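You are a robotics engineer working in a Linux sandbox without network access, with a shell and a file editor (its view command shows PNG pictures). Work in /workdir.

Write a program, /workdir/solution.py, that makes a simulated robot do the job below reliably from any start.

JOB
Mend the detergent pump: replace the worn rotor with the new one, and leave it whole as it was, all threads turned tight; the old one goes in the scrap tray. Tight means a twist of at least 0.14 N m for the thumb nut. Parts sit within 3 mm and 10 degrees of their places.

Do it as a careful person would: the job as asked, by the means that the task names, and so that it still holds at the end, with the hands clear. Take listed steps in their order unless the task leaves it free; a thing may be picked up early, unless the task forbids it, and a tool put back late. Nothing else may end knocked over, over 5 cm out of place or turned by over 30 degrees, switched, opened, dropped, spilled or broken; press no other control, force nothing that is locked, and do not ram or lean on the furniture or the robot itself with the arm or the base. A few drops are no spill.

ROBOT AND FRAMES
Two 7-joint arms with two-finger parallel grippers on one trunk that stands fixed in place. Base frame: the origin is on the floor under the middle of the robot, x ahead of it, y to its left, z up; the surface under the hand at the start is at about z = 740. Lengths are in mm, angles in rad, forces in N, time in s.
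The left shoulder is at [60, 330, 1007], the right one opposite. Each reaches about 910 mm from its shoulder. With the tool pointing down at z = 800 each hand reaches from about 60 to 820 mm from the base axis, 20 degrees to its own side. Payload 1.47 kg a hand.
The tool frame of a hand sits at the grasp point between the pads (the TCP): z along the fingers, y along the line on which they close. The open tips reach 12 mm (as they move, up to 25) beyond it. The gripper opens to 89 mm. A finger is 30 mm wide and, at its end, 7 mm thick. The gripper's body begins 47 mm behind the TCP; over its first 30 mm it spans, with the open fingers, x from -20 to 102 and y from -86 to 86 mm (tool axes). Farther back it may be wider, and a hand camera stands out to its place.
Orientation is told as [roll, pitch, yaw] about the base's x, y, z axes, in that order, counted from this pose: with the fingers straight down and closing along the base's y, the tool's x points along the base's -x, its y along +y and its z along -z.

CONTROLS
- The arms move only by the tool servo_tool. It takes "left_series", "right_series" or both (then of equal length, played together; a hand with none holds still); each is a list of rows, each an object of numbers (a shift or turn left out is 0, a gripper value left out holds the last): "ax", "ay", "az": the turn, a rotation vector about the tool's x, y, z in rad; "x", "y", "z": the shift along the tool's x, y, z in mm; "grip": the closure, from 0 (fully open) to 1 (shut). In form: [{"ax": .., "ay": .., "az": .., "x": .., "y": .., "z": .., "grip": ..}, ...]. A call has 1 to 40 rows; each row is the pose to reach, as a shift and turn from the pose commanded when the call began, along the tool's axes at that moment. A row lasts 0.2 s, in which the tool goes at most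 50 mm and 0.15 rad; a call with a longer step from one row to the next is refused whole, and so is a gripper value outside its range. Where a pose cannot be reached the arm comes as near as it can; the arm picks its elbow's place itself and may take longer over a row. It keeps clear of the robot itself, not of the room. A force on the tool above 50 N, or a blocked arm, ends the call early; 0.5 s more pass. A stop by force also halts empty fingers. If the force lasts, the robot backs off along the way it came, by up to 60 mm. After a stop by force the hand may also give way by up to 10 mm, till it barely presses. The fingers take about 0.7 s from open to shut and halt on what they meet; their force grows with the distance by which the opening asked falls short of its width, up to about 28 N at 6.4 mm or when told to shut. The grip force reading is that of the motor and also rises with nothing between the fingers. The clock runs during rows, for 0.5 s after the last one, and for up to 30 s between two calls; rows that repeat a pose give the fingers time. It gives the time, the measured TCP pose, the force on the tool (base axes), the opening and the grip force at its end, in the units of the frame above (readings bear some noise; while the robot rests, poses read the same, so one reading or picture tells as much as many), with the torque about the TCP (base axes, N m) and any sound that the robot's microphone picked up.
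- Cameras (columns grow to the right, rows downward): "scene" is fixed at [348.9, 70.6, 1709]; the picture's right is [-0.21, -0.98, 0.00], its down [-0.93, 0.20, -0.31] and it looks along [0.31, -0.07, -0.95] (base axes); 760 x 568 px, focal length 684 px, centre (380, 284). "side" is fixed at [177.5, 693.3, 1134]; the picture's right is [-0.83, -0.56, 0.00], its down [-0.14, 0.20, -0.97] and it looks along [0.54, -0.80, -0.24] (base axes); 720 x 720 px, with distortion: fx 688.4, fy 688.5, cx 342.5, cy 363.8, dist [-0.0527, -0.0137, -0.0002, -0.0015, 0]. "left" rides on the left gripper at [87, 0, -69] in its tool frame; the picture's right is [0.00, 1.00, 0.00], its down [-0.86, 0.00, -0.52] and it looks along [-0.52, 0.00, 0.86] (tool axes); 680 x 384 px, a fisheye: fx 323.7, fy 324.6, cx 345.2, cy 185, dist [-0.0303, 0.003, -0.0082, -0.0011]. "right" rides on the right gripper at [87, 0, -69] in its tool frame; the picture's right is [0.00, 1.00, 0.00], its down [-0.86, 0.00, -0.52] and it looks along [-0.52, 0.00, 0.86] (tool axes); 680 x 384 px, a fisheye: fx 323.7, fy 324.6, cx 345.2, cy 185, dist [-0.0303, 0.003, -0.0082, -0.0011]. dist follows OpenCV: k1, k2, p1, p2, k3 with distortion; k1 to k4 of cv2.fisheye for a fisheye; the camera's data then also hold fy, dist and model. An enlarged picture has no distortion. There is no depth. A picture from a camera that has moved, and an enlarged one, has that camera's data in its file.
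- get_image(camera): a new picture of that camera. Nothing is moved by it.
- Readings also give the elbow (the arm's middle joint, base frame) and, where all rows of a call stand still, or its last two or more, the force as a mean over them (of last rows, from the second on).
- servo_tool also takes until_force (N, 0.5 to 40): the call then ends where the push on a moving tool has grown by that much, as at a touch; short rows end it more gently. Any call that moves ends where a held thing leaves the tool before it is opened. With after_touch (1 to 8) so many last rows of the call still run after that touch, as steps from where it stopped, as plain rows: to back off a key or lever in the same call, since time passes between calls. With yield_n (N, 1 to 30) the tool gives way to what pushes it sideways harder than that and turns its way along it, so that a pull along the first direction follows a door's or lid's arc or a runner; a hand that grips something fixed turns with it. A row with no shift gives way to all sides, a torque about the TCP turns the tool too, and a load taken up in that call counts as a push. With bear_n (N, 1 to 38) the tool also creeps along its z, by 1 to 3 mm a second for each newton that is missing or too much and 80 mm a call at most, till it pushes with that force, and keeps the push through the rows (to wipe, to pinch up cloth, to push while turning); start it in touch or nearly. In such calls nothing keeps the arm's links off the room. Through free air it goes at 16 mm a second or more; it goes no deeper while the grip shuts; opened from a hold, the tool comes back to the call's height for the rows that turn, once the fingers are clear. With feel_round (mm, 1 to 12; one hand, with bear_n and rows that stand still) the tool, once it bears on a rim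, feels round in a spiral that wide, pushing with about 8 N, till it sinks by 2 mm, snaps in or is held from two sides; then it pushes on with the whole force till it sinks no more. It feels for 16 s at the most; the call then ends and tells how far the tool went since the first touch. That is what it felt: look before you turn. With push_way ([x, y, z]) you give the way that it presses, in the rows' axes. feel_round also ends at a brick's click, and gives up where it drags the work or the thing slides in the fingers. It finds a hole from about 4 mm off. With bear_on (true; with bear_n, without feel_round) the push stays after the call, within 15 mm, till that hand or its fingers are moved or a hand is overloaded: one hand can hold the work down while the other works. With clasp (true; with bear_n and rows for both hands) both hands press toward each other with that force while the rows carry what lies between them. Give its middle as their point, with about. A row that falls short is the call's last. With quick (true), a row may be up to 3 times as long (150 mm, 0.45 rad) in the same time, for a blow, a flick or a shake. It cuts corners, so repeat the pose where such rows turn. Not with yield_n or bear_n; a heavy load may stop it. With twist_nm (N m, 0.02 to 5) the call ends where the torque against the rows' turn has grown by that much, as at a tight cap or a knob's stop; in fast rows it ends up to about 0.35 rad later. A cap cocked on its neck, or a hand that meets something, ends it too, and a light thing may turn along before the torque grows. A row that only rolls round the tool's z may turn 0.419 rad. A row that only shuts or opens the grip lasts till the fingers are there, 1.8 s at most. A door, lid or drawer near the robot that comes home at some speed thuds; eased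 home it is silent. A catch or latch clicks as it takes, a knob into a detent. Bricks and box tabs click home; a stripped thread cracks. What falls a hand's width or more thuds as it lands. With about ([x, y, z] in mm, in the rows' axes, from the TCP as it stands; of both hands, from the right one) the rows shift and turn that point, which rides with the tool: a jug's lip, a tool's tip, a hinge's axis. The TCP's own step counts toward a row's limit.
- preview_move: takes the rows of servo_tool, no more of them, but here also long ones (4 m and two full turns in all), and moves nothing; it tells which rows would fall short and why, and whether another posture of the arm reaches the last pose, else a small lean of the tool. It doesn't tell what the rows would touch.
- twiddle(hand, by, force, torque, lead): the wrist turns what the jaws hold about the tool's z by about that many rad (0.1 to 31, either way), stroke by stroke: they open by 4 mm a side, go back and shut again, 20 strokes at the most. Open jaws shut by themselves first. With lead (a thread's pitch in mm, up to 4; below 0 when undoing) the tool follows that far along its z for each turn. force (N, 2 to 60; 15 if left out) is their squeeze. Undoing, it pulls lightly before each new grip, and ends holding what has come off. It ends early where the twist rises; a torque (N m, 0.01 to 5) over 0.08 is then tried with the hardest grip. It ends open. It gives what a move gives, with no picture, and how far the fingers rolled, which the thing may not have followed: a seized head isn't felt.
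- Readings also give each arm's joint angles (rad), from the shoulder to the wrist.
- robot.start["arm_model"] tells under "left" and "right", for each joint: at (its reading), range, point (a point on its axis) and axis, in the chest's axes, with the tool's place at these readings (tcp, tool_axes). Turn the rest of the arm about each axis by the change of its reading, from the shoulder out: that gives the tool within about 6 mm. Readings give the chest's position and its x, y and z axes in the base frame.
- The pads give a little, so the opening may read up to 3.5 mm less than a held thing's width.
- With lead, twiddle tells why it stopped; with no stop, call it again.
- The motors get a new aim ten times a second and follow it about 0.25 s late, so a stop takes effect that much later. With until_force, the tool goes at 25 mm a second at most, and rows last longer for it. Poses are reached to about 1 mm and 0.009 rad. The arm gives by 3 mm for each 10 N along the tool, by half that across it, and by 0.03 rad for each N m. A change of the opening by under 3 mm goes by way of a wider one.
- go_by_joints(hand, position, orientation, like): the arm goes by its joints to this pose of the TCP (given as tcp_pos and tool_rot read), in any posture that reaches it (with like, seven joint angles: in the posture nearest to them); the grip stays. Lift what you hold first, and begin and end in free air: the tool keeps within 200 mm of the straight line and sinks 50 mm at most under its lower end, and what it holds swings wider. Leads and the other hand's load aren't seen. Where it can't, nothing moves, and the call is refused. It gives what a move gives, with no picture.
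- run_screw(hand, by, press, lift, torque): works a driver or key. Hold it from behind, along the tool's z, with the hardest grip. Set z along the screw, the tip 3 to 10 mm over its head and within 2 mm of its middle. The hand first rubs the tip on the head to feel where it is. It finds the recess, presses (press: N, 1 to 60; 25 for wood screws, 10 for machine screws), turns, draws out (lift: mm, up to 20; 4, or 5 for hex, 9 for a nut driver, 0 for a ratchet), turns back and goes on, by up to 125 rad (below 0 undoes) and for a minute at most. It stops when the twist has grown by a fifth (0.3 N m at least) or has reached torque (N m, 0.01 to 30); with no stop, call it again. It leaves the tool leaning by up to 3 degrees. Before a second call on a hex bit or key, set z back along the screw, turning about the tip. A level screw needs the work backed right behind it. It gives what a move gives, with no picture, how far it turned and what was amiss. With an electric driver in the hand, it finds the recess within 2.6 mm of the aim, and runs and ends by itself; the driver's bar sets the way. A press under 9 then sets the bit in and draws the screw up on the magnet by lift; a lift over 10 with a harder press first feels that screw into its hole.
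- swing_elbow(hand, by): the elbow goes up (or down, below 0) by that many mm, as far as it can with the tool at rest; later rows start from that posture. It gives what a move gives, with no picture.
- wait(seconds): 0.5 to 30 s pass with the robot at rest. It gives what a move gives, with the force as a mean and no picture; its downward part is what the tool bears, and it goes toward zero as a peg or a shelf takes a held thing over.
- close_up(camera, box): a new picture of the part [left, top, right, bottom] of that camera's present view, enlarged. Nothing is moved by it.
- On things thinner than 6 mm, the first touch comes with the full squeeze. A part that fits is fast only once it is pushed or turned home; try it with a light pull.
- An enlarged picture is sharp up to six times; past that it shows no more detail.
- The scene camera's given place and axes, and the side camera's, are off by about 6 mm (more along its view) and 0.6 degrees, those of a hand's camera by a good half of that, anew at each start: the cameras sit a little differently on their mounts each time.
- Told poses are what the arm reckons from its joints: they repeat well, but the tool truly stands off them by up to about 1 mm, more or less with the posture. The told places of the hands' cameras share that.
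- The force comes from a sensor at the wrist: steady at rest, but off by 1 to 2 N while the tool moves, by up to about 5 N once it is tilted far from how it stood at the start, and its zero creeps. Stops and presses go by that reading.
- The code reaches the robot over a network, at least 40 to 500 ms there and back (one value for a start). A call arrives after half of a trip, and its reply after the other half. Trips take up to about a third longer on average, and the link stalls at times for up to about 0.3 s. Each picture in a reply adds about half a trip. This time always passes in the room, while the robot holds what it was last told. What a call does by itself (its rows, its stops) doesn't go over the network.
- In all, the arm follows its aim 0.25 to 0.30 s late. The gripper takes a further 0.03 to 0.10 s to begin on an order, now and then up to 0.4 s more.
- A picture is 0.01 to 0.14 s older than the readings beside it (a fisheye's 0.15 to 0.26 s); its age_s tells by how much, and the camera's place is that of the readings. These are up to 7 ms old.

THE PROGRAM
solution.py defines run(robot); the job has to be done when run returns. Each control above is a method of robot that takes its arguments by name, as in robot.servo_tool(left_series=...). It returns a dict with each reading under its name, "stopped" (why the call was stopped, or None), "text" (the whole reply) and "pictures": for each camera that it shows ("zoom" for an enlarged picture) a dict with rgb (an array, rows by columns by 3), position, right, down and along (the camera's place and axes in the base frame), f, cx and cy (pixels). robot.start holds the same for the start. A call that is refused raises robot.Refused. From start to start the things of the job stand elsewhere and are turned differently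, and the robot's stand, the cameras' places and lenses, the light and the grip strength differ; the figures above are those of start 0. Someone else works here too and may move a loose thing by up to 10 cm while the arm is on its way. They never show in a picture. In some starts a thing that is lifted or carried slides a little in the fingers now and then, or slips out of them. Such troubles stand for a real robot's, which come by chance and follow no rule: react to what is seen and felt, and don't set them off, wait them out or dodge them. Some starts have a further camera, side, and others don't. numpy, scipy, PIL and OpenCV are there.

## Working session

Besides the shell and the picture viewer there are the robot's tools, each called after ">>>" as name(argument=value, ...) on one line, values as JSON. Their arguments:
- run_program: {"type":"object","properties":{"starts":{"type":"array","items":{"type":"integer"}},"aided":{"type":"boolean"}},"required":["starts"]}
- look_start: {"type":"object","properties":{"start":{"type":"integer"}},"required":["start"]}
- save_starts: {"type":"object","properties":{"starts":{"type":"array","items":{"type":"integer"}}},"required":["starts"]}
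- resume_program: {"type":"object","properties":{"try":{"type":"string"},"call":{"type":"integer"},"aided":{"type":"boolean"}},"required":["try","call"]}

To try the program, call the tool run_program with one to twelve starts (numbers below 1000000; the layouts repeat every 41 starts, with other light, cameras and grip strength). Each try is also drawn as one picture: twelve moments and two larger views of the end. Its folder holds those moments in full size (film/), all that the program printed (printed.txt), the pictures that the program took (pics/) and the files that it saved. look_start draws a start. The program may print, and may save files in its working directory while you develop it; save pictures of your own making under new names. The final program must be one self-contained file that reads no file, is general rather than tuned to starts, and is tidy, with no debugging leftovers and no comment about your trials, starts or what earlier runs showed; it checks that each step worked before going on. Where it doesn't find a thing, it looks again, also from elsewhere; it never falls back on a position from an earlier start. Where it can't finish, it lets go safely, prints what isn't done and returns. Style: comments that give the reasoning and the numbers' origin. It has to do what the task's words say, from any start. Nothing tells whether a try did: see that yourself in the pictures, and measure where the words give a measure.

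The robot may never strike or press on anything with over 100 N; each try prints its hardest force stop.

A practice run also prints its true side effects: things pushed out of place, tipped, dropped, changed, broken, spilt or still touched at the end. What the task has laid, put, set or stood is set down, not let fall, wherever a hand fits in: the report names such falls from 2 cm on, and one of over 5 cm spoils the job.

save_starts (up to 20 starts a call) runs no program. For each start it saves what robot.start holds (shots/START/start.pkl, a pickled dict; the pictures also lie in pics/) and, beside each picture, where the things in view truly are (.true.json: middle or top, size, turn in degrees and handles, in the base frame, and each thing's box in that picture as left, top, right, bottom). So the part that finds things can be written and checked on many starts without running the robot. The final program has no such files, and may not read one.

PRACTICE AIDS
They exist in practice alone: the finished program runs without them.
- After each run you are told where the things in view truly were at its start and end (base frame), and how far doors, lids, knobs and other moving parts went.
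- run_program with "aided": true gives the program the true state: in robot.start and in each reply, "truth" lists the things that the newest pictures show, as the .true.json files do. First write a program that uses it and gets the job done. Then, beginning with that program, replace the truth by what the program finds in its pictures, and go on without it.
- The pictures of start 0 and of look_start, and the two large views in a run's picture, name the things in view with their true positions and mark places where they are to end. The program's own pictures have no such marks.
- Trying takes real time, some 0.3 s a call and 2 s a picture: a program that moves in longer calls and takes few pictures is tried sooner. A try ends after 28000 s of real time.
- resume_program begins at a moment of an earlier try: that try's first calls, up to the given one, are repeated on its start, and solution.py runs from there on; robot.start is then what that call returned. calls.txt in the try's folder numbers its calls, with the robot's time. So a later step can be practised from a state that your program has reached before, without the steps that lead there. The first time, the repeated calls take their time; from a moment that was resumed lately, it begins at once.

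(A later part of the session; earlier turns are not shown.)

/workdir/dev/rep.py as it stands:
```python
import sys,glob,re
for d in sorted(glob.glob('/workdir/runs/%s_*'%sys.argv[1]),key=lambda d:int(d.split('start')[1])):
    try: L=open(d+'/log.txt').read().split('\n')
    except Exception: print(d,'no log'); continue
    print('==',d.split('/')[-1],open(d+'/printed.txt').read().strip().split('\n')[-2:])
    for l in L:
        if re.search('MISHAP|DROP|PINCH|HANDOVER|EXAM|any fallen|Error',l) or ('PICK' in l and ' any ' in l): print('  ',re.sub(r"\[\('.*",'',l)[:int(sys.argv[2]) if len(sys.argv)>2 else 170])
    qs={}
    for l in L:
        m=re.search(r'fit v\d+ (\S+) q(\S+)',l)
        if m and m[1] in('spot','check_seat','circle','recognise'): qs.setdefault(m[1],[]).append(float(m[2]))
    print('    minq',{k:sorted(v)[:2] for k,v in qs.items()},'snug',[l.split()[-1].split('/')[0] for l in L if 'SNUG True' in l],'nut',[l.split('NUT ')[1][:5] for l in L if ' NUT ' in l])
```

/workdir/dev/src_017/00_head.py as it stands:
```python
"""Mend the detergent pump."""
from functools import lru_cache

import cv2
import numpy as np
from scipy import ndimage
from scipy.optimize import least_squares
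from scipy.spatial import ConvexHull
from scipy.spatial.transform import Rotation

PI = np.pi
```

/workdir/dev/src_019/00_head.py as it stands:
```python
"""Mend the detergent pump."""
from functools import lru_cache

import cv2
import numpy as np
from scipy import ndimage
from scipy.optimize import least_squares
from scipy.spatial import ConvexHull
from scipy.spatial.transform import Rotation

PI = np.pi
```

>>> run_program(starts=[83,84,86,89,90,91,92,93,94,95], aided=true)

```text
start 83: the program ran to its end; ended at 1034 s after 500 calls; force stops 0; side effects: none; picture: runs/021_start83/film.png
truly, at the start (base frame, mm): new rotor middle [762.0, -146.0, 753.0], turned 40.0 degrees; pump cover middle [670.0, 60.0, 809.0], turned -90.0 degrees; thumb nut middle [670.0, 108.0, 810.0], turned -90.0 degrees; thumb nut middle [670.0, 12.0, 810.0], turned -90.0 degrees; worn rotor middle [670.0, 60.0, 799.0], turned -90.0 degrees; scrap tray top [598.0, -144.0, 744.0], turned -118.0 degrees; scrap tray middle [598.0, -144.0, 754.0], turned -118.0 degrees
truly, at the end (base frame, mm): new rotor middle [670.0, 60.0, 799.0], turned 90.0 degrees; pump cover middle [670.0, 59.0, 809.0], turned -90.0 degrees; thumb nut middle [670.0, 108.0, 810.0], turned -160.0 degrees; thumb nut middle [670.0, 12.0, 810.0], turned -165.0 degrees; worn rotor middle [588.0, -139.0, 756.0], turned -87.0 degrees; scrap tray top [597.0, -145.0, 744.0], turned -117.0 degrees
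the cover slipped out of the fingers; trying again
the new rotor slipped out of the fingers; trying again
the thumb nut is not where it was; trying again
the thumb nut slipped out of the fingers; trying again
The pump is mended.
t 1034.0 views 62

start 84: the program ran to its end; ended at 1183 s after 507 calls; force stops 0; side effects: none; picture: runs/021_start84/film.png
truly, at the start (base frame, mm): new rotor middle [649.0, 76.0, 753.0], turned -67.0 degrees; pump cover middle [670.0, 210.0, 809.0], turned -90.0 degrees; thumb nut middle [670.0, 258.0, 810.0], turned -90.0 degrees; thumb nut middle [670.0, 162.0, 810.0], turned -90.0 degrees; worn rotor middle [670.0, 210.0, 799.0], turned -90.0 degrees; scrap tray top [799.0, -25.0, 744.0], turned -125.0 degrees
truly, at the end (base frame, mm): new rotor middle [670.0, 210.0, 799.0], turned -90.0 degrees; pump cover middle [670.0, 210.0, 809.0], turned -90.0 degrees; thumb nut middle [670.0, 258.0, 810.0], turned -31.0 degrees; thumb nut middle [670.0, 162.0, 810.0], turned -162.0 degrees; worn rotor middle [805.0, -25.0, 756.0], turned 161.0 degrees; scrap tray top [799.0, -25.0, 744.0], turned -125.0 degrees
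the new rotor slipped out of the fingers; trying again
the cover slipped out of the fingers; trying again
the fingers met something on their way to the cover; trying again
the thumb nut slipped out of the fingers; trying again
The pump is mended.
t 1182.6 views 60

start 86: the program ran to its end; ended at 1000 s after 451 calls; force stops 0; side effects: none; picture: runs/021_start86/film.png
truly, at the start (base frame, mm): new rotor middle [517.0, 8.0, 753.0], turned -82.0 degrees; pump cover middle [620.0, 210.0, 809.0], turned -90.0 degrees; thumb nut middle [620.0, 258.0, 810.0], turned -90.0 degrees; thumb nut middle [620.0, 162.0, 810.0], turned -90.0 degrees; worn rotor middle [620.0, 210.0, 799.0], turned -90.0 degrees; scrap tray top [687.0, 40.0, 744.0], turned 154.0 degrees; scrap tray middle [687.0, 40.0, 754.0], turned 154.0 degrees
truly, at the end (base frame, mm): new rotor middle [620.0, 210.0, 799.0], turned -90.0 degrees; pump cover middle [620.0, 211.0, 809.0], turned -90.0 degrees; thumb nut middle [620.0, 258.0, 810.0], turned -157.0 degrees; thumb nut middle [620.0, 162.0, 810.0], turned -101.0 degrees; worn rotor middle [686.0, 40.0, 756.0], turned 110.0 degrees; scrap tray top [687.0, 40.0, 744.0], turned 154.0 degrees
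the thumb nut slipped out of the fingers; trying again
the worn rotor slipped out of the fingers; trying again
the worn rotor slipped out of the fingers; trying again
the fingers missed the worn rotor; trying again
the cover slipped out of the fingers; trying again
The pump is mended.
t 999.8 views 52

start 89: the program ran to its end; ended at 806 s after 408 calls; force stops 0; side effects: none; picture: runs/021_start89/film.png
truly, at the start (base frame, mm): new rotor middle [572.0, -39.0, 753.0], turned -170.0 degrees; pump cover middle [570.0, 210.0, 809.0], turned -90.0 degrees; thumb nut middle [570.0, 258.0, 810.0], turned -90.0 degrees; thumb nut middle [570.0, 162.0, 810.0], turned -90.0 degrees; worn rotor middle [570.0, 210.0, 799.0], turned -90.0 degrees; scrap tray top [652.0, 93.0, 744.0], turned 68.0 degrees; scrap tray middle [652.0, 93.0, 754.0], turned 68.0 degrees
truly, at the end (base frame, mm): new rotor middle [570.0, 210.0, 799.0], turned -90.0 degrees; pump cover middle [570.0, 209.0, 809.0], turned -90.0 degrees; thumb nut middle [570.0, 258.0, 810.0], turned 120.0 degrees; thumb nut middle [570.0, 162.0, 810.0], turned -141.0 degrees; worn rotor middle [653.0, 95.0, 756.0], turned -111.0 degrees; scrap tray top [652.0, 93.0, 744.0], turned 68.0 degrees
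the cover slipped out of the fingers; trying again
the new rotor is not where it was; trying again
the new rotor slipped out of the fingers; trying again
the thumb nut slipped out of the fingers; trying again
the thumb nut is not where it was; trying again
The pump is mended.
t 806.4 views 52

start 90: the program ran to its end; ended at 959 s after 463 calls; force stops 0; side effects: none; picture: runs/021_start90/film.png
truly, at the start (base frame, mm): new rotor middle [600.0, 312.0, 753.0], turned 112.0 degrees; pump cover middle [570.0, 160.0, 809.0], turned -90.0 degrees; thumb nut middle [570.0, 208.0, 810.0], turned -90.0 degrees; thumb nut middle [570.0, 112.0, 810.0], turned -90.0 degrees; worn rotor middle [570.0, 160.0, 799.0], turned -90.0 degrees; scrap tray top [575.0, -118.0, 744.0], turned -89.0 degrees; scrap tray middle [575.0, -118.0, 754.0], turned -89.0 degrees; leaflet middle [785.0, 148.0, 873.0], turned -81.0 degrees
truly, at the end (base frame, mm): new rotor middle [570.0, 160.0, 799.0], turned 90.0 degrees; pump cover middle [570.0, 160.0, 809.0], turned -90.0 degrees; thumb nut middle [570.0, 208.0, 810.0], turned -158.0 degrees; thumb nut middle [570.0, 112.0, 810.0], turned -90.0 degrees; worn rotor middle [576.0, -117.0, 756.0], turned -131.0 degrees; scrap tray top [575.0, -118.0, 744.0], turned -89.0 degrees
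the cover slipped out of the fingers; trying again
the new rotor slipped out of the fingers; trying again
the thumb nut slipped out of the fingers; trying again
the left arm was stopped: the arm fell short; trying again
the left arm was stopped: the arm fell short; trying again
The pump is mended.
t 959.1 views 57

start 91: the program ran to its end; ended at 1054 s after 452 calls; force stops 0; side effects: none; picture: runs/021_start91/film.png
truly, at the start (base frame, mm): new rotor middle [545.0, 32.0, 753.0], turned -113.0 degrees; pump cover middle [620.0, 210.0, 809.0], turned -90.0 degrees; thumb nut middle [620.0, 258.0, 810.0], turned -90.0 degrees; thumb nut middle [620.0, 162.0, 810.0], turned -90.0 degrees; worn rotor middle [620.0, 210.0, 799.0], turned -90.0 degrees; scrap tray top [763.0, -12.0, 744.0], turned -139.0 degrees; scrap tray middle [763.0, -12.0, 754.0], turned -139.0 degrees
truly, at the end (base frame, mm): new rotor middle [620.0, 210.0, 799.0], turned -90.0 degrees; pump cover middle [620.0, 210.0, 809.0], turned 90.0 degrees; thumb nut middle [620.0, 258.0, 810.0], turned 127.0 degrees; thumb nut middle [620.0, 162.0, 810.0], turned 86.0 degrees; worn rotor middle [764.0, -14.0, 756.0], turned 152.0 degrees; scrap tray top [763.0, -12.0, 744.0], turned -139.0 degrees
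the cover slipped out of the fingers; trying again
the worn rotor slipped out of the fingers; trying again
the thumb nut slipped out of the fingers; trying again
the thumb nut is not where it was; trying again
The pump is mended.
t 1053.6 views 51

start 92: the program ran to its end; ended at 826 s after 300 calls; force stops 0; side effects: none; picture: runs/021_start92/film.png
truly, at the start (base frame, mm): new rotor middle [481.0, -71.0, 753.0], turned -6.0 degrees; pump cover middle [570.0, 160.0, 809.0], turned -90.0 degrees; thumb nut middle [570.0, 208.0, 810.0], turned -90.0 degrees; thumb nut middle [570.0, 112.0, 810.0], turned -90.0 degrees; worn rotor middle [570.0, 160.0, 799.0], turned -90.0 degrees; scrap tray top [614.0, -33.0, 744.0], turned -85.0 degrees; scrap tray middle [614.0, -33.0, 754.0], turned -85.0 degrees
truly, at the end (base frame, mm): new rotor middle [481.0, -71.0, 753.0], turned -6.0 degrees; pump cover middle [492.0, 156.0, 760.0], turned -92.0 degrees; thumb nut middle [459.0, 212.0, 749.0], turned -128.0 degrees; thumb nut middle [451.0, 132.0, 748.0], turned -63.0 degrees; worn rotor middle [570.0, 160.0, 799.0], turned -90.0 degrees; scrap tray top [614.0, -33.0, 744.0], turned -85.0 degrees
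the thumb nut slipped out of the fingers; trying again
the thumb nut slipped out of the fingers; trying again
the cover slipped out of the fingers; trying again
the left arm was stopped: the arm fell short; trying again
the left camera can't get near enough; trying again
the left camera can't get near enough; trying again
the left camera can't get near enough; trying again
Stopped, as row 27 steps farther than a row can; nothing moved. Not done: take off the cover; put the worn rotor in the scrap tray; fit the new rotor; fit the cover; fit and tighten the first nut; fit and tighten the second nut; draw the hands back.
t 825.5 views 27

start 93: the program ran to its end; ended at 976 s after 402 calls; force stops 0; side effects: none; picture: runs/021_start93/film.png
truly, at the start (base frame, mm): new rotor middle [685.0, 80.0, 753.0], turned -19.0 degrees; pump cover middle [670.0, 210.0, 809.0], turned -90.0 degrees; thumb nut middle [670.0, 258.0, 810.0], turned -90.0 degrees; thumb nut middle [670.0, 162.0, 810.0], turned -90.0 degrees; worn rotor middle [670.0, 210.0, 799.0], turned -90.0 degrees; scrap tray top [667.0, -48.0, 744.0], turned 14.0 degrees
truly, at the end (base frame, mm): new rotor middle [670.0, 210.0, 799.0], turned -89.0 degrees; pump cover middle [671.0, 210.0, 809.0], turned -90.0 degrees; thumb nut middle [670.0, 258.0, 810.0], turned 173.0 degrees; thumb nut middle [670.0, 162.0, 810.0], turned -76.0 degrees; worn rotor middle [657.0, -41.0, 756.0], turned -32.0 degrees; scrap tray top [667.0, -48.0, 744.0], turned 14.0 degrees
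the thumb nut slipped out of the fingers; trying again
the left arm was stopped: the arm fell short; trying again
the cover slipped out of the fingers; trying again
the worn rotor slipped out of the fingers; trying again
The pump is mended.
t 975.8 views 47

start 94: the program ran to its end; ended at 776 s after 370 calls; force stops 0; side effects: dp nut0 is still touched; picture: runs/021_start94/film.png
truly, at the start (base frame, mm): new rotor middle [696.0, 316.0, 753.0], turned 73.0 degrees; pump cover middle [570.0, 260.0, 809.0], turned -90.0 degrees; thumb nut middle [570.0, 308.0, 810.0], turned -90.0 degrees; thumb nut middle [570.0, 212.0, 810.0], turned -90.0 degrees; worn rotor middle [570.0, 260.0, 799.0], turned -90.0 degrees; scrap tray top [607.0, 8.0, 744.0], turned 23.0 degrees; scrap tray middle [607.0, 8.0, 754.0], turned 23.0 degrees
truly, at the end (base frame, mm): new rotor middle [570.0, 260.0, 799.0], turned 90.0 degrees; pump cover middle [570.0, 260.0, 809.0], turned -90.0 degrees; thumb nut middle [472.0, -29.0, 770.0], turned 14.0 degrees; thumb nut middle [596.0, 435.0, 748.0], turned -57.0 degrees; worn rotor middle [608.0, 9.0, 756.0], turned -119.0 degrees; scrap tray top [607.0, 8.0, 744.0], turned 23.0 degrees; scrap tray middle [607.0, 8.0, 754.0], turned 23.0 degrees
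the thumb nut slipped out of the fingers; trying again
the new rotor slipped out of the fingers; trying again
the cover slipped out of the fingers; trying again
the thumb nut is not where it was; trying again
the left arm was stopped: the arm fell short; trying again
the left arm was stopped: the arm fell short; trying again
the left arm was stopped: the arm fell short; trying again
the left arm was stopped: the arm fell short; trying again
the left arm was stopped: the arm fell short; trying again
the left arm was stopped: the arm fell short; trying again
Stopped, as too many tries failed. Not done: fit and tighten the first nut; fit and tighten the second nut; draw the hands back.
the left arm was stopped: the arm fell short; trying again
the left arm was stopped: the arm fell short; trying again
the left arm was stopped: the arm fell short; trying again
the left arm was stopped: the arm fell short; trying again
the left arm was stopped: the arm fell short; trying again
the left arm was stopped: the arm fell short; trying again
the left arm was stopped: the arm fell short; trying again
The hands could not be cleared, as too many tries failed.
t 776.3 views 54

start 95: the program ran to its end; ended at 1214 s after 543 calls; force stops 0; side effects: none; picture: runs/021_start95/film.png
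truly, at the start (base frame, mm): new rotor middle [495.0, 135.0, 753.0], turned -27.0 degrees; pump cover middle [620.0, 210.0, 809.0], turned -90.0 degrees; thumb nut middle [620.0, 258.0, 810.0], turned -90.0 degrees; thumb nut middle [620.0, 162.0, 810.0], turned -90.0 degrees; worn rotor middle [620.0, 210.0, 799.0], turned -90.0 degrees; scrap tray top [559.0, 2.0, 744.0], turned -53.0 degrees; scrap tray middle [559.0, 2.0, 754.0], turned -53.0 degrees
truly, at the end (base frame, mm): new rotor middle [620.0, 210.0, 799.0], turned -90.0 degrees; pump cover middle [620.0, 210.0, 809.0], turned -90.0 degrees; thumb nut middle [620.0, 258.0, 810.0], turned 102.0 degrees; thumb nut middle [620.0, 162.0, 810.0], turned -164.0 degrees; worn rotor middle [554.0, 6.0, 756.0], turned 56.0 degrees; scrap tray top [559.0, 2.0, 744.0], turned -53.0 degrees
the thumb nut slipped out of the fingers; trying again
neither hand can grip the thumb nut where it lies; trying again
the cover slipped out of the fingers; trying again
the worn rotor slipped out of the fingers; trying again
the new rotor is not where it was; trying again
the thumb nut is not where it was; trying again
The pump is mended.
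t 1213.9 views 63
```

```bash
cd /workdir; for s in 90 92 93 94; do echo == $s; grep -B3 -m2 'MISHAP.*fell short' runs/021_start$s/log.txt | sed "s/\[('.*//; s/ F \[.*\] M \[[^]]*\]//; s/ hand out of reach, approached as far as the arm can//" | cut -c1-250; done
```

```text
== 90
 827.3 c394   fit v050 check_hold q1.00 [502.8   5.3 763. ] y143.8 t13.3 moved [0.27 0.02 0.26]
 827.3 c394 HOLD thumb nut [ 15.3  -0.2 -23. ] y0.0 t78.1 at [502.8   5.3 763. ] y143.8 t13.3 | T [505.0, 6.0] z757.0 y-59.0 t14
 828.7 c395    . l 4  [491.6, 12.6, 778.2] j [ 2.15  1.51 -1.18  2.43  3.05  0.88 -1.6 ] w 20.4  left: row 3 (row 3: joint 5 at its end (1 is at the shoulder); short by 5.0 mm and 0.0 rad)
 828.7 c395 MISHAP the left arm was stopped: the arm fell short 
--
 832.5 c398   fit v051 check_hold q1.00 [502.    5.2 761.8] y143.7 t13.3 moved [-0.02  0.01 -0.06]
 832.5 c398 HOLD thumb nut [ 15.4  -0.2 -23. ] y0.0 t78.4 at [502.    5.2 761.8] y143.7 t13.3 | T [505.0, 6.0] z756.0 y-59.0 t14
 833.7 c399    . l 4  [491.2, 13.2, 778.2] j [ 2.15  1.5  -1.18  2.44  3.06  0.88 -1.6 ] w 20.4  left: row 2 (row 2: joint 5 at its end (1 is at the shoulder); short by 3.0 mm and 0.0 rad)
 833.7 c399 MISHAP the left arm was stopped: the arm fell short 
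== 92
 570.8 c218    . l 6  [143.7, 161.6, 919.3] j [ 2.23 -1.62 -0.77  2.87 -0.8   1.82 -1.32] w 70.1  
 570.8 c219 EXAM e019 cover [219.42 103.83 739.3 ] False False
 597.0 c220    . l 23  [119.3, 196.2, 902.8] j [ 2.08 -1.55 -0.46  3.04 -0.62  1.75 -0.71] w 70.1  left: row 7 (row 7: the arm would meet the robot's body; short by 10.0 mm and 0.14 rad)
 597.0 c220 MISHAP the left arm was stopped: the arm fell short 
== 93
 311.1 c126   fit v012 check_hold q0.99 [566.6 116.6 760.9] y157.4 t12.7 moved [-0.26  0.06 -0.25]
 311.1 c126 HOLD thumb nut [ 16.1   0.  -24.2] y0.0 t77.7 at [566.6 116.6 760.9] y157.4 t12.7 | T [569.0, 116.0] z757.0 y-46.0 t14
 313.1 c127    . l 4  [553.2, 121.5, 778.6] j [ 1.94  1.54 -1.18  2.43  3.06  0.88 -1.56] w 20.5  left: row 2 (row 2: joint 5 at its end (1 is at the shoulder); short by 4.0 mm and 0.0 rad)
 313.1 c127 MISHAP the left arm was stopped: the arm fell short 
== 94
 702.4 c321   fit v042 check_hold q0.92 [467.8 -23.4 776.9] y-40.8 t107.9 moved [ 0.45 -0.3   0.6 ]
 702.4 c321 HOLD thumb nut [  6.1  -0.1 -10.6] y180.0 t172.8 at [467.8 -23.4 776.9] y-40.8 t107.9 | T [474.0, -29.0] z757.0 y15.0 t109
 704.0 c322    . l 4  [462.4, -18.9, 782.8] j [ 2.24  1.48 -1.19  2.45  3.07  0.88 -1.62] w 20.7  left: row 2 (row 2: joint 5 at its end (1 is at the shoulder); short by 8.0 mm and 0.0 rad)
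 704.0 c322 MISHAP the left arm was stopped: the arm fell short 
--
 708.4 c325   fit v043 check_hold q0.93 [465.4 -23.1 774.7] y-41.3 t108.4 moved [ 0.04 -0.02 -0.08]
 708.4 c325 HOLD thumb nut [  6.1  -0.1 -10.6] y180.0 t172.8 at [465.4 -23.1 774.7] y-41.3 t108.4 | T [471.0, -29.0] z755.0 y14.0 t109
 710.1 c326    . l 4  [461.9, -18.9, 775.6] j [ 2.22  1.46 -1.18  2.44  3.06  0.88 -1.65] w 20.7  left: row 3 (row 3: joint 5 at its end (1 is at the shoulder); short by 5.0 mm and 0.017 rad)
 710.1 c326 MISHAP the left arm was stopped: the arm fell short 
```

```bash
cd /workdir && python dev/rep.py 021 150 | grep -v 'minq\|DROP' | awk '{k=$0; sub(/^ *[0-9.]+ c[0-9]+ /,"",k); if (k!=p) print; p=k}' | awk '/^== /{on=($2 ~ /start(92|95|86|84)/)} on' | cut -c1-150
```

```text
== 021_start84 ['The pump is mended.', 't 1182.6 views 60']
    289.3 c142 MISHAP the new rotor slipped out of the fingers 
    312.4 c161 EXAM e020 new rotor [679.81 227.43 740.1 ] [669.2 208.7 785.8] y90.0 t0.4 | T [670.0, 210.0] z786.0 y-90.0 t0
    312.4 c161 PICK left new rotor any fallen [669.2 208.7 785.8] y90.0 t0.4 (array([669.1 , 208.83, 826.  ,   1.77,  -0.  ,  -0.  ]), 30, 'slant -0.0
    395.7 c193 MISHAP the cover slipped out of the fingers 
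    464.7 c220 EXAM e030 cover [669.3  129.77 740.1 ] False False
    515.6 c236 EXAM e032 cover [557.3  169.77 740.1 ] [542.4 233.7 762.3] y71.5 t179.8 | T [543.0, 235.0] z740.0 y-109.0 t180
    548.3 c238 MISHAP the fingers met something on their way to the cover 
    618.0 c265 EXAM e035 cover [662.37 289.73 740.1 ] False False
    669.1 c281 EXAM e037 cover [482.37 217.73 740.1 ] [481.6 220.6 762.1] y71.7 t179.8 | T [482.0, 221.0] z739.0 y-109.0 t179
    704.0 c285 PINCH cover left 71.5 [481.6 220.6 762.1] y71.7 t179.8
    729.9 c295 HANDOVER left -> right 30.0
    784.4 c323 MISHAP the thumb nut slipped out of the fingers 
    807.0 c342 EXAM e045 thumb nut [710.63 215.69 740.1 ] False False
    843.9 c358 EXAM e047 thumb nut [605.59 256.62 740.1 ] [609.5 263.9 750.6] y-37.7 t89.8 | T [605.0, 258.0] z736.0 y-38.0 t90
    872.5 c361 PINCH thumb nut left 22.5 [609.5 263.9 750.6] y-37.7 t89.8
    908.5 c385 EXAM e049 thumb nut [553.27 258.37 740.1 ] [551.7 266.9 750.4] y9.9 t89.2 | T [554.0, 259.0] z736.0 y9.0 t90
    908.5 c385 PICK left thumb nut any fallen [551.7 266.9 750.4] y9.9 t89.2 (array([554.38, 250.14, 773.8 ,   1.89,  -0.  ,  -0.  ]), 45.2, 'slant 1.
== 021_start86 ['The pump is mended.', 't 999.8 views 52']
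    223.7 c101 MISHAP the thumb nut slipped out of the fingers 
    248.7 c120 EXAM e011 thumb nut [557.11 170.6  738.7 ] [555.3 170.7 739.9] y139.9 t0.4 | T [555.0, 169.0] z740.0 y-91.0 t0
    248.7 c120 PICK left thumb nut any fallen [555.3 170.7 739.9] y139.9 t0.4 (array([553.51, 170.73, 771.77,   3.46,   0.  ,  -0.1 ]), 45.2, 'slant 0
    327.8 c150 MISHAP the worn rotor slipped out of the fingers 
    351.9 c169 EXAM e016 worn rotor [616.89  87.15 738.7 ] [628.4  88.  748. ] y96.4 t88.0 | T [615.0, 85.0] z740.0 y96.0 t89
    388.5 c172 PINCH worn rotor left 39.7 [628.4  88.  748. ] y96.4 t88.0
    424.9 c196 EXAM e018 worn rotor [535.83  99.42 738.7 ] [545.2  91.2 748.1] y46.2 t89.1 | T [535.0, 99.0] z740.0 y46.0 t89
    454.9 c198 PICK right worn rotor any fallen [545.2  91.2 748.1] y46.2 t89.1 (array([525.92, 109.7 , 769.64,   4.76,   0.07,   0.07]), 40, 'slant 1
    469.3 c204 MISHAP the worn rotor slipped out of the fingers 
    498.2 c224 EXAM e020 worn rotor [575.61 106.39 738.7 ] [575.1 107.1 739.5] y49.6 t0.2 | T [575.0, 106.0] z740.0 y49.0 t0
    498.2 c224 PICK left worn rotor any fallen [575.1 107.1 739.5] y49.6 t0.2 (array([575.14, 107.09, 778.59,   1.27,  -0.  ,   0.  ]), 40, 'slant 0.0
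    526.2 c228 MISHAP the fingers missed the worn rotor 
    549.9 c247 EXAM e022 worn rotor [487.9   99.82 738.7 ] [487.2 100.5 739.5] y-130.5 t0.2 | T [487.0, 99.0] z740.0 y49.0 t0
    549.9 c247 PICK left worn rotor any fallen [487.2 100.5 739.5] y-130.5 t0.2 (array([487.22, 100.46, 778.63,   1.36,  -0.  ,   0.  ]), 40, 'slant -
    653.8 c297 MISHAP the cover slipped out of the fingers 
    686.5 c316 EXAM e037 cover [620.24 135.36 738.7 ] [541.4 202.9 748.9] y90.3 t14.0 | T [544.0, 201.0] z740.0 y-90.0 t14
    686.5 c316 PICK left cover any fallen [541.4 202.9 748.9] y90.3 t14.0 (array([548.28, 202.94, 781.9 ,   3.4 ,  -0.  ,   0.2 ]), 54, 'slant 0.04')
== 021_start92 ['Stopped, as row 27 steps farther than a row can; nothing moved. Not done: take off the cover; put the worn rotor in the scrap tray; f
    243.8 c101 MISHAP the thumb nut slipped out of the fingers 
    272.4 c120 EXAM e011 thumb nut [392.41 -68.09 739.3 ] [401.2 -71.3 750.5] y76.8 t90.3 | T [393.0, -69.0] z736.0 y-103.0 t90
    272.4 c120 PICK left thumb nut any fallen [401.2 -71.3 750.5] y76.8 t90.3 (array([380.11, -66.3 , 768.9 ,   0.66,  -0.07,  -0.29]), 45.2, 'slant 1
    314.9 c127 MISHAP the thumb nut slipped out of the fingers 
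    349.6 c147 EXAM e013 thumb nut [433.    37.18 739.3 ] [436.6  30.3 750.7] y22.4 t90.2 | T [434.0, 38.0] z736.0 y22.0 t90
    373.7 c149 PICK right thumb nut any fallen [436.6  30.3 750.7] y22.4 t90.2 (array([428.36,  50.4 , 768.9 ,   4.3 ,  -0.28,  -0.11]), 45.2, 'slant 
    426.6 c168 MISHAP the cover slipped out of the fingers 
    497.2 c195 EXAM e016 cover [543.42 -16.17 739.3 ] False False
    570.8 c219 EXAM e019 cover [219.42 103.83 739.3 ] False False
    597.0 c220 MISHAP the left arm was stopped: the arm fell short 
    663.1 c247 EXAM e022 cover [179.42  75.83 739.3 ] False False
    699.5 c255 MISHAP the left camera can't get near enough 
    803.3 c296 EXAM e027 cover [515.42 -40.17 739.3 ] False False
== 021_start95 ['The pump is mended.', 't 1213.9 views 63']
    137.8 c61 MISHAP the thumb nut slipped out of the fingers 
    153.1 c72 EXAM e008 thumb nut [635.02 191.69 739.5 ] False False
    164.6 c80 EXAM e009 thumb nut [652.17 113.86 739.5 ] False False
    214.1 c104 EXAM e012 thumb nut [700.59 167.52 739.5 ] [648.6 176.3 752.3] y108.4 t110.6 | T [620.0, 162.0] z802.0 y-90.0 t0
    214.1 c104 MISHAP neither hand can grip the thumb nut where it lies 
    240.3 c115 EXAM e013 thumb nut [645.16 172.28 739.5 ] False False
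    263.5 c131 EXAM e015 thumb nut [697.  205.  739.5] False False
    292.5 c139 EXAM e016 thumb nut [616.16 236.68 739.5 ] False False
    316.6 c155 EXAM e018 thumb nut [572.95 350.25 739.5 ] [570.7 360.8 744.7] y-4.1 t53.4 | T [573.0, 354.0] z733.0 y-153.0 t54
    316.6 c155 PICK left thumb nut any fallen [570.7 360.8 744.7] y-4.1 t53.4 (array([574.99, 343.  , 769.85,   4.92,   0.58,   0.14]), 45.2, 'slant -
    473.9 c214 MISHAP the cover slipped out of the fingers 
    508.6 c233 EXAM e023 cover [524.22 263.6  739.5 ] [524.4 264.7 740.1] y83.4 t0.2 | T [524.0, 265.0] z740.0 y-97.0 t0
    508.6 c233 PICK left cover any fallen [524.4 264.7 740.1] y83.4 t0.2 (array([528.3 , 255.55, 772.  ,   2.14,  -0.  ,  -0.  ]), 54, 'slant -0.00')
    564.6 c253 MISHAP the worn rotor slipped out of the fingers 
    590.4 c272 EXAM e027 worn rotor [694.79  61.86 739.5 ] [708.9  64.2 747.5] y95.7 t88.0 | T [696.0, 63.0] z740.0 y-85.0 t89
    626.2 c275 PINCH worn rotor left 46.4 [708.9  64.2 747.5] y95.7 t88.0
    667.3 c299 EXAM e029 worn rotor [551.48 341.08 739.5 ] [556.8 351.  747.5] y154.6 t87.9 | T [552.0, 339.0] z740.0 y-26.0 t89
    699.5 c301 PICK left worn rotor any fallen [556.8 351.  747.5] y154.6 t87.9 (array([544.48, 325.04, 768.51,   1.14,  -0.  ,   0.  ]), 40, 'slant 1
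    773.7 c335 MISHAP the new rotor is not where it was 
    830.8 c367 MISHAP the thumb nut is not where it was 
    863.8 c388 EXAM e049 thumb nut [454.13 285.56 739.5 ] [462.4 283.8 750.3] y69.4 t90.3 | T [455.0, 287.0] z736.0 y-111.0 t90
    863.8 c388 PICK left thumb nut any fallen [462.4 283.8 750.3] y69.4 t90.3 (array([443.18, 291.  , 769.85,   2.88,  -0.21,  -0.56]), 45.2, 'slant -
    927.9 c417 EXAM e052 thumb nut [505.18 273.11 739.5 ] [506.8 266.7 744.7] y15.4 t52.3 | T [505.0, 273.0] z733.0 y145.0 t54
    927.9 c417 PICK left thumb nut any fallen [506.8 266.7 744.7] y15.4 t52.3 (array([500.82, 283.94, 769.85,   2.01,  -0.57,  -0.2 ]), 45.2, 'slant -
```

```bash
cd /workdir && ls src dev runs | head -100 && wc -l src/*.py && cat src/00_head.py src/10_geometry.py
```

```text
dev:
base.py
build.sh
cam.py
ed.py
hook.py
lib.py
mont.py
rep.py
src_014
src_017
src_019
summ.py
t1.py
t10.py
t11.py
t12.py
t13.py
t14.py
t15.py
t16.py
t17.py
t18.py
t19.py
t2.py
t20.py
t21.py
t3.py
t4.py
t5.py
t6.py
t7.py
t8.py
t9.py
x.py
x1.py
x2.py
x3.py

runs:
002_start0
003_start0
004_start0
005_start0
006_start0
006_start6
007_start0
008_start0
009_start0
010_start0
011_start10
011_start11
011_start12
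011_start13
011_start2
011_start3
011_start4
011_start5
011_start6
011_start7
011_start8
011_start9
012_start0
013_start0
014_start1
014_start12
014_start7
015_start1
015_start2
016_start2
017_start10
017_start11
017_start13
017_start14
017_start15
017_start2
017_start3
017_start4
017_start5
017_start6
017_start8
017_start9
018_start16
018_start17
018_start18
018_start19
018_start41
018_start42
018_start43
018_start44
018_start45
018_start46
018_start47
018_start48
019_start16
019_start17
019_start18
019_start19
019_start49
019_start50
   12 src/00_head.py
  114 src/10_geometry.py
  157 src/20_shapes.py
  137 src/30_fit.py
   55 src/35_colour.py
  235 src/40_hand.py
  130 src/50_parts.py
  559 src/60_bench.py
  289 src/70_job.py
 1688 total
"""Mend the detergent pump."""
from functools import lru_cache
from itertools import product

import cv2
import numpy as np
from scipy import ndimage
from scipy.optimize import least_squares
from scipy.spatial import ConvexHull
from scipy.spatial.transform import Rotation

PI = np.pi


# ---------------------------------------------------------------- poses and pictures

def pose(xyz=(0, 0, 0), yaw=0.0, lean=(0, 0)):
    """A 4 x 4 pose: turned by yaw about z, then leant by a level rotation vector."""
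    result = np.eye(4)
    result[:3, :3] = (Rotation.from_rotvec([*lean, 0]) * Rotation.from_rotvec([0, 0, yaw])).as_matrix()
    result[:3, 3] = xyz
    return result


def nudge(six):
    """The pose of a shift and a rotation vector."""
    result = pose(six[:3])
    result[:3, :3] = Rotation.from_rotvec(six[3:6]).as_matrix()
    return result


def pitched(angle):
    """A turn about the tool's y, the line on which the fingers close; above 0 the camera rises."""
    return nudge([0, 0, 0, 0, angle, 0])


def above(frame, by):
    return pose([0, 0, by]) @ frame


def inverse(frame):
    return np.linalg.inv(frame)


def carry(frame, points):
    return np.asarray(points, float) @ frame[:3, :3].T + frame[:3, 3]


def wrap(angle, period=2 * PI):
    return (angle + period / 2) % period - period / 2


def yaw_of(frame):
    return np.arctan2(frame[1, 0], frame[0, 0])


def tilt_of(frame):
    return np.arccos(np.clip(frame[2, 2], -1, 1))


def slant_of(held):
    """The pitch of the tool at which a thing that is held so stands upright."""
    return wrap(np.arctan2(held[0, 2], -held[2, 2]) - 0.6) + 0.6


def gap(a, b):
    """The level distance between two points."""
    return float(np.hypot(a[0] - b[0], a[1] - b[1]))


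def unit(vectors):
    return vectors / np.maximum(np.linalg.norm(vectors, axis=-1, keepdims=True), 1e-9)


def sample(image, pixels):
    """Bilinear values at an array of pixel places; NaN outside the picture."""
    at = (pixels - 0.5).astype(np.float32).reshape(len(pixels), -1, 2)
    values = cv2.remap(image, at, None, cv2.INTER_LINEAR, borderValue=(np.nan,) * 3)
    return values.reshape(pixels.shape[:-1] + image.shape[2:])


def told_camera(picture):
    camera = pose(picture["position"])
    axes = np.array([picture["right"], picture["down"], picture["along"]], float).T
    camera[:3, :3] = Rotation.from_matrix(axes).as_matrix()
    return camera


def project(lens, camera, points):
    """Where points show in a picture. Enlarged pictures and the scene camera have no distortion."""
    seen = carry(inverse(camera), points)
    across, depth = seen[..., :2], seen[..., 2:]
    if lens.get("model") == "fisheye":
        radius = np.maximum(np.linalg.norm(across, axis=-1, keepdims=True), 1e-9)
        angle = np.arctan2(radius, depth)
        bent = angle * np.polyval([*lens["dist"][::-1], 1], angle ** 2)
        flat = across / radius * np.where(angle < 1.3, bent, 100)
    else:
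        flat = across / np.maximum(depth, 1e-3)
    return flat * [lens["f"], lens.get("fy", lens["f"])] + [lens["cx"], lens["cy"]]


def enlarge(robot, name, lens, camera, point, half):
    """An enlarged picture of about half millimetres each way round a point."""
    size = np.array(lens["rgb"].shape[1::-1])
    reach = min(lens["f"] * half / np.linalg.norm(point - camera[:3, 3]), size[1] / 2)
    middle = np.clip(project(lens, camera, point), reach, size - reach)
    box = [int(v) for v in np.r_[middle - reach, middle + reach]]
    return robot.close_up(camera=name, box=box)["pictures"]["zoom"]


class View:
    """A picture with the pose of its camera, and the solids that are known to stand in it."""

    def __init__(self, picture, camera, hiders=()):
        self.lens, self.camera, self.hiders = picture, camera, hiders
        # In logarithms a colour step is the same in light and shade and under any colour cast.
        # The 12 grey levels keep the grain of black things from growing into edges.
        self.log = np.log(cv2.GaussianBlur(picture["rgb"].astype(np.float32), (0, 0), 0.8) + 12)

    def pixels(self, points):
        return project(self.lens, self.camera, points)

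    def scale(self, point):
        """Pixels to the millimetre at that point."""
        return self.lens["f"] / np.linalg.norm(point - self.camera[:3, 3])
```

```bash
cd /workdir && cat src/40_hand.py
```

```text
# ---------------------------------------------------------------- the hands

DOWN = np.diag([-1.0, 1.0, -1.0, 1.0])      # the tool's axes with the fingers straight down
FULLY_OPEN = 88.8
PITCHES = (-0.3, 1.13)                       # beyond these the camera, or the wrist, meets the table
WRIST_STOP = 2.8                             # the last joint ends at 3.05 rad either way


class Mishap(Exception):
    """A step went wrong in a way that a fresh look and another try may mend."""


class Stuck(Exception):
    """The job can't be finished."""


class Hand:
    """One arm with its gripper and camera.

    A stance is the tool's place, its yaw counted from the line from the shoulder, and its lean.
    The wrist can't turn through that line, so a way between two stances never winds it up.
    """

    def __init__(self, robot, side):
        self.robot, self.side, self.sign = robot, side, 1 if side == "left" else -1
        self.shoulder = np.array(robot.start["chest position"]) + [60, 330 * self.sign, 0]
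        self.read(robot.start)
        self.aim = self.tool                 # the commanded pose, from which rows count
        self.lens = robot.start["pictures"][side]
        self.mount = inverse(self.tool) @ told_camera(self.lens)
        self.calibrated = self.parked = False
        self.load = self.held = None         # the part in the fingers, and its pose in the tool's frame
        self.pinching = False                # whether that part is held just anyhow

    def read(self, reply):
        self.tool = pose(reply[self.side + "_tcp_pos"])
        self.tool[:3, :3] = Rotation.from_euler("xyz", reply[self.side + "_tool_rot"]).as_matrix()
        self.tool = self.tool @ DOWN
        self.opening = reply[self.side + "_gripper_width"]
        self.force, self.moment = (np.array(reply[self.side + key]) for key in ("_force", "_moment"))
        joints = reply[self.side + "_joint angles"]
        self.wrist = joints[6]
        self.twisted = abs(joints[2]) > 1.1 or joints[5] < 0        # the upper arm, or the wrist bent back

    def heading(self, point):
        return np.arctan2(point[1] - self.shoulder[1], point[0] - self.shoulder[0])

    def stance(self, tool):
        axis = np.cross([0, 0, -1.0], tool[:3, 2])
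        lean = (unit(axis) * np.arctan2(np.linalg.norm(axis), -tool[2, 2]))[:2]
        yaw = yaw_of(inverse(pose(lean=lean)) @ tool @ DOWN)
        return np.r_[tool[:3, 3], (yaw - self.heading(tool[:3, 3])) % (2 * PI), lean]

    def tool_at(self, stance):
        return pose(stance[:3], self.heading(stance) + stance[3], stance[4:]) @ DOWN

    def leaning(self, point, yaw):
        """The tool at a point, straight down and then leaning ever farther outward, which adds to its reach."""
        x, y = unit(point[:2] - self.shoulder[:2])
        return [pose(point, yaw, (lean * y, -lean * x)) @ DOWN for lean in np.arange(0, 1.05, 0.1)]

    def reaches(self, tool, least=170):
        """Whether the arm gets there with a little to spare, by the lengths in its model.

        The wrist's middle lies 247 mm behind the TCP and 76 mm to the side, and at most 649 mm from
        the shoulder.
        """
        back = tool[:3, 3] - 247 * tool[:3, 2] - self.shoulder
        along = back @ tool[:3, 2]
        stretch = np.hypot(along, np.linalg.norm(back - along * tool[:3, 2]) - 76)
        return least < stretch < 638 and abs(self.stance(tool)[3] - PI) < 2.55

    def send(self, rows, **options):
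        """One call of servo_tool; tells why it stopped early, if it did."""
        rows = [{key: float(value) for key, value in row.items()} for row in rows]
        reply = self.robot.servo_tool(**{self.side + "_series": rows}, **options)
        self.read(reply)
        self.parked = False
        last = [rows[-1].get(key, 0) for key in ("x", "y", "z", "ax", "ay", "az")]
        self.aim = self.aim @ nudge(last)
        off = inverse(self.aim) @ self.tool
        off = np.r_[off[:3, 3], Rotation.from_matrix(off[:3, :3]).as_rotvec()]
        stopped = reply["stopped"]
        astray = max(np.linalg.norm(off[:3]), 100 * np.linalg.norm(off[3:]))
        pushed = "bear_n" in options
        if not stopped and not pushed and astray > (4 if "out of reach" in reply["text"] else 14):
            stopped = "the arm fell short"
        # After a stop or a push the commanded pose is best taken from the reading. Else the reading,
        # which scatters by half a millimetre, only trims what is believed.
        self.aim = self.tool if stopped or pushed or astray > 2.5 else self.aim @ nudge(0.3 * off)
        if self.load and self.opening < 3:
            lost, self.load = self.load, None
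            lost.lose(self.tool @ self.held)
            raise Mishap(f"the {lost.name} slipped out of the fingers")
        return stopped

    def through(self, tools, opening=None, **options):
        """Takes the tool through these poses, a row for each, up to the first stop."""
        while tools:
            rows = []
            for tool in tools[:40]:
                step = inverse(self.aim) @ tool
                turn = Rotation.from_matrix(step[:3, :3]).as_rotvec()
                if np.linalg.norm(turn) > 2.9:
                    break
                rows.append(dict(zip(("x", "y", "z", "ax", "ay", "az"), np.r_[step[:3, 3], turn])))
                if opening is not None:
                    rows[-1]["grip"] = 1 - opening / FULLY_OPEN
            tools = tools[len(rows):]
            stopped = self.send(rows, **options)
            if stopped:
                return stopped
        return None

    def follow(self, stances, opening=None):
        """Goes along a line of stances, easing in and out, and comes to rest for a sharp picture."""
        tools = [self.tool_at(stance) for stance in stances]
        pace = 24 if self.load else 40
        efforts = [0.0]
        for before, after in zip(tools, tools[1:]):
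            step = inverse(before) @ after
            turn = Rotation.from_matrix(step[:3, :3]).magnitude()
            efforts.append(efforts[-1] + max(np.linalg.norm(step[:3, 3]) / pace, turn / 0.13, 1e-6))
        speeds = np.ones(int(efforts[-1]) + 3)
        speeds[[0, -1]] = 0.4
        marks = np.cumsum(speeds) / speeds.sum() * efforts[-1]
        rows = np.stack([np.interp(marks, efforts, column) for column in np.transpose(stances)], 1)
        stopped = self.through([self.tool_at(row) for row in [*rows, rows[-1]]], opening)
        if stopped:
            raise Mishap(f"the {self.side} arm was stopped: {stopped}")

    def turn(self, spare=-PI):
        """The present stance's yaw; with spare, kept that far from the shoulder's line."""
        # The wrist itself tells on which side of that line the tool is wound.
        rough = PI + self.sign * self.wrist
        return np.clip(rough + wrap(self.stance(self.aim)[3] - rough), spare, 2 * PI - spare)

    def line(self, tool, count=30):
        """Stances on the straight way to that pose."""
        start = self.stance(self.aim)
        start[3] = self.turn()
        return np.linspace(start, self.stance(tool), count)

    def move(self, tool, opening=None):
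        self.follow(self.line(tool), opening)

    def rise(self, by, opening=None):
        self.follow(self.line(self.aim, 2)[0] + np.outer([0, 1], [0, 0, by, 0, 0, 0]), opening)

    def feel(self, shift, force, step=1.0):
        """Shifts (base axes) in short rows till the push grows by force; whether it touched.

        The arm stops 0.25 s late, so each millimetre of a row adds about 4 N to the touch.
        """
        count = int(np.ceil(np.linalg.norm(shift) / step))
        tools = [pose(np.array(shift) * (i + 1) / count) @ self.aim for i in range(count)]
        return bool(self.through(tools, until_force=force))

    def roll(self, by, first=(), last=(), **options):
        """Turns about the tool's z at the fastest pace allowed; above 0 is clockwise from above."""
        count = int(abs(by) / 0.415) + 1
        rows = [{"az": by * (i + 1) / count} for i in range(count)]
        return self.send([*first, *rows, *[{"az": by, **row} for row in last]], **options)

    def unwind(self):
        """Has the elbow up and the upper arm untwisted, with the tool where it is; for a parked arm.

        Left to itself the arm drifts into postures in which its first joint runs out on a long reach.
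        """
        place, yaw = self.aim[:3, 3].tolist(), float(yaw_of(self.aim @ DOWN))
        wrist = float(self.sign * (self.stance(self.aim)[3] - PI))
        try:
            self.read(self.robot.go_by_joints(hand=self.side, position=place, orientation=[0, 0, yaw],
                                              like=[-0.5, -0.6, 0, 2.5, 0, 1.2, wrist]))
            self.aim = self.tool
        except self.robot.Refused:
            print(f"the {self.side} arm keeps its posture")

    def grip(self, opening):
        self.send([{"grip": 1 - opening / FULLY_OPEN}])

    def look(self, point=None, half=None, past_load=False):
        """A view from the hand's camera: the whole, or enlarged round a point."""
        camera = self.tool @ self.mount
        if point is None:
            picture = self.robot.get_image(camera=self.side)["pictures"][self.side]
        else:
            picture = enlarge(self.robot, self.side, self.lens, camera, point, half)
        hiders = [(solid, self.tool) for solid in fingers(self.opening) + PALM[:1]]
        if past_load and self.load:
            hiders += [(solid, self.tool @ self.held) for solid in self.load.bulk]
        return View(picture, camera, hiders)

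    def calibrate(self, sights, size, level):
        """Finds the camera's true mount from one upright thing, seen at several yaws.

        sights are (view, fitted pose) pairs of a thing of about that size which stands on that level.
        The told mount is off by some 3.5 mm and 0.006 rad, which makes the thing seem to circle as
        the wrist turns. Gives the thing's true pose.
        """
        marks = np.array([[40, 0, 60], [-40, 0, 60], [0, 25, 60], [0, -25, 60]]) * size / 60
        first = sights[0][1]
        spread = np.array([30, 30, 0.1, 4, 4, 4, 0.006, 0.006, 0.006])

        def unpack(unknowns):
            values = unknowns * spread
            return pose([*(first[:2, 3] + values[:2]), level], yaw_of(first) + values[2]), nudge(values[3:])

        def residuals(unknowns):
            where, error = unpack(unknowns)
            off = [(project(view.lens, view.camera @ error, carry(where, marks)) - view.pixels(carry(seen, marks)))
                   / view.scale(where[:3, 3]) for view, seen in sights]
            return np.r_[np.ravel(off) / 0.3, unknowns]

        result = least_squares(residuals, np.zeros(9), loss="soft_l1")
        if 0.3 * np.median(abs(result.fun[:-9])) > 0.5:
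            raise Mishap(f"the views of the {self.side} camera don't agree")
        where, error = unpack(result.x)
        self.mount, self.calibrated = self.mount @ error, True
        return where


class Overhead:
    """The fixed scene camera."""

    def __init__(self, robot):
        self.robot, self.lens = robot, robot.start["pictures"]["scene"]
        self.camera = told_camera(self.lens)

    def look(self, point=None, half=None):
        if point is None:
            return View(self.robot.get_image(camera="scene")["pictures"]["scene"], self.camera)
        return View(enlarge(self.robot, "scene", self.lens, self.camera, point, half), self.camera)
```

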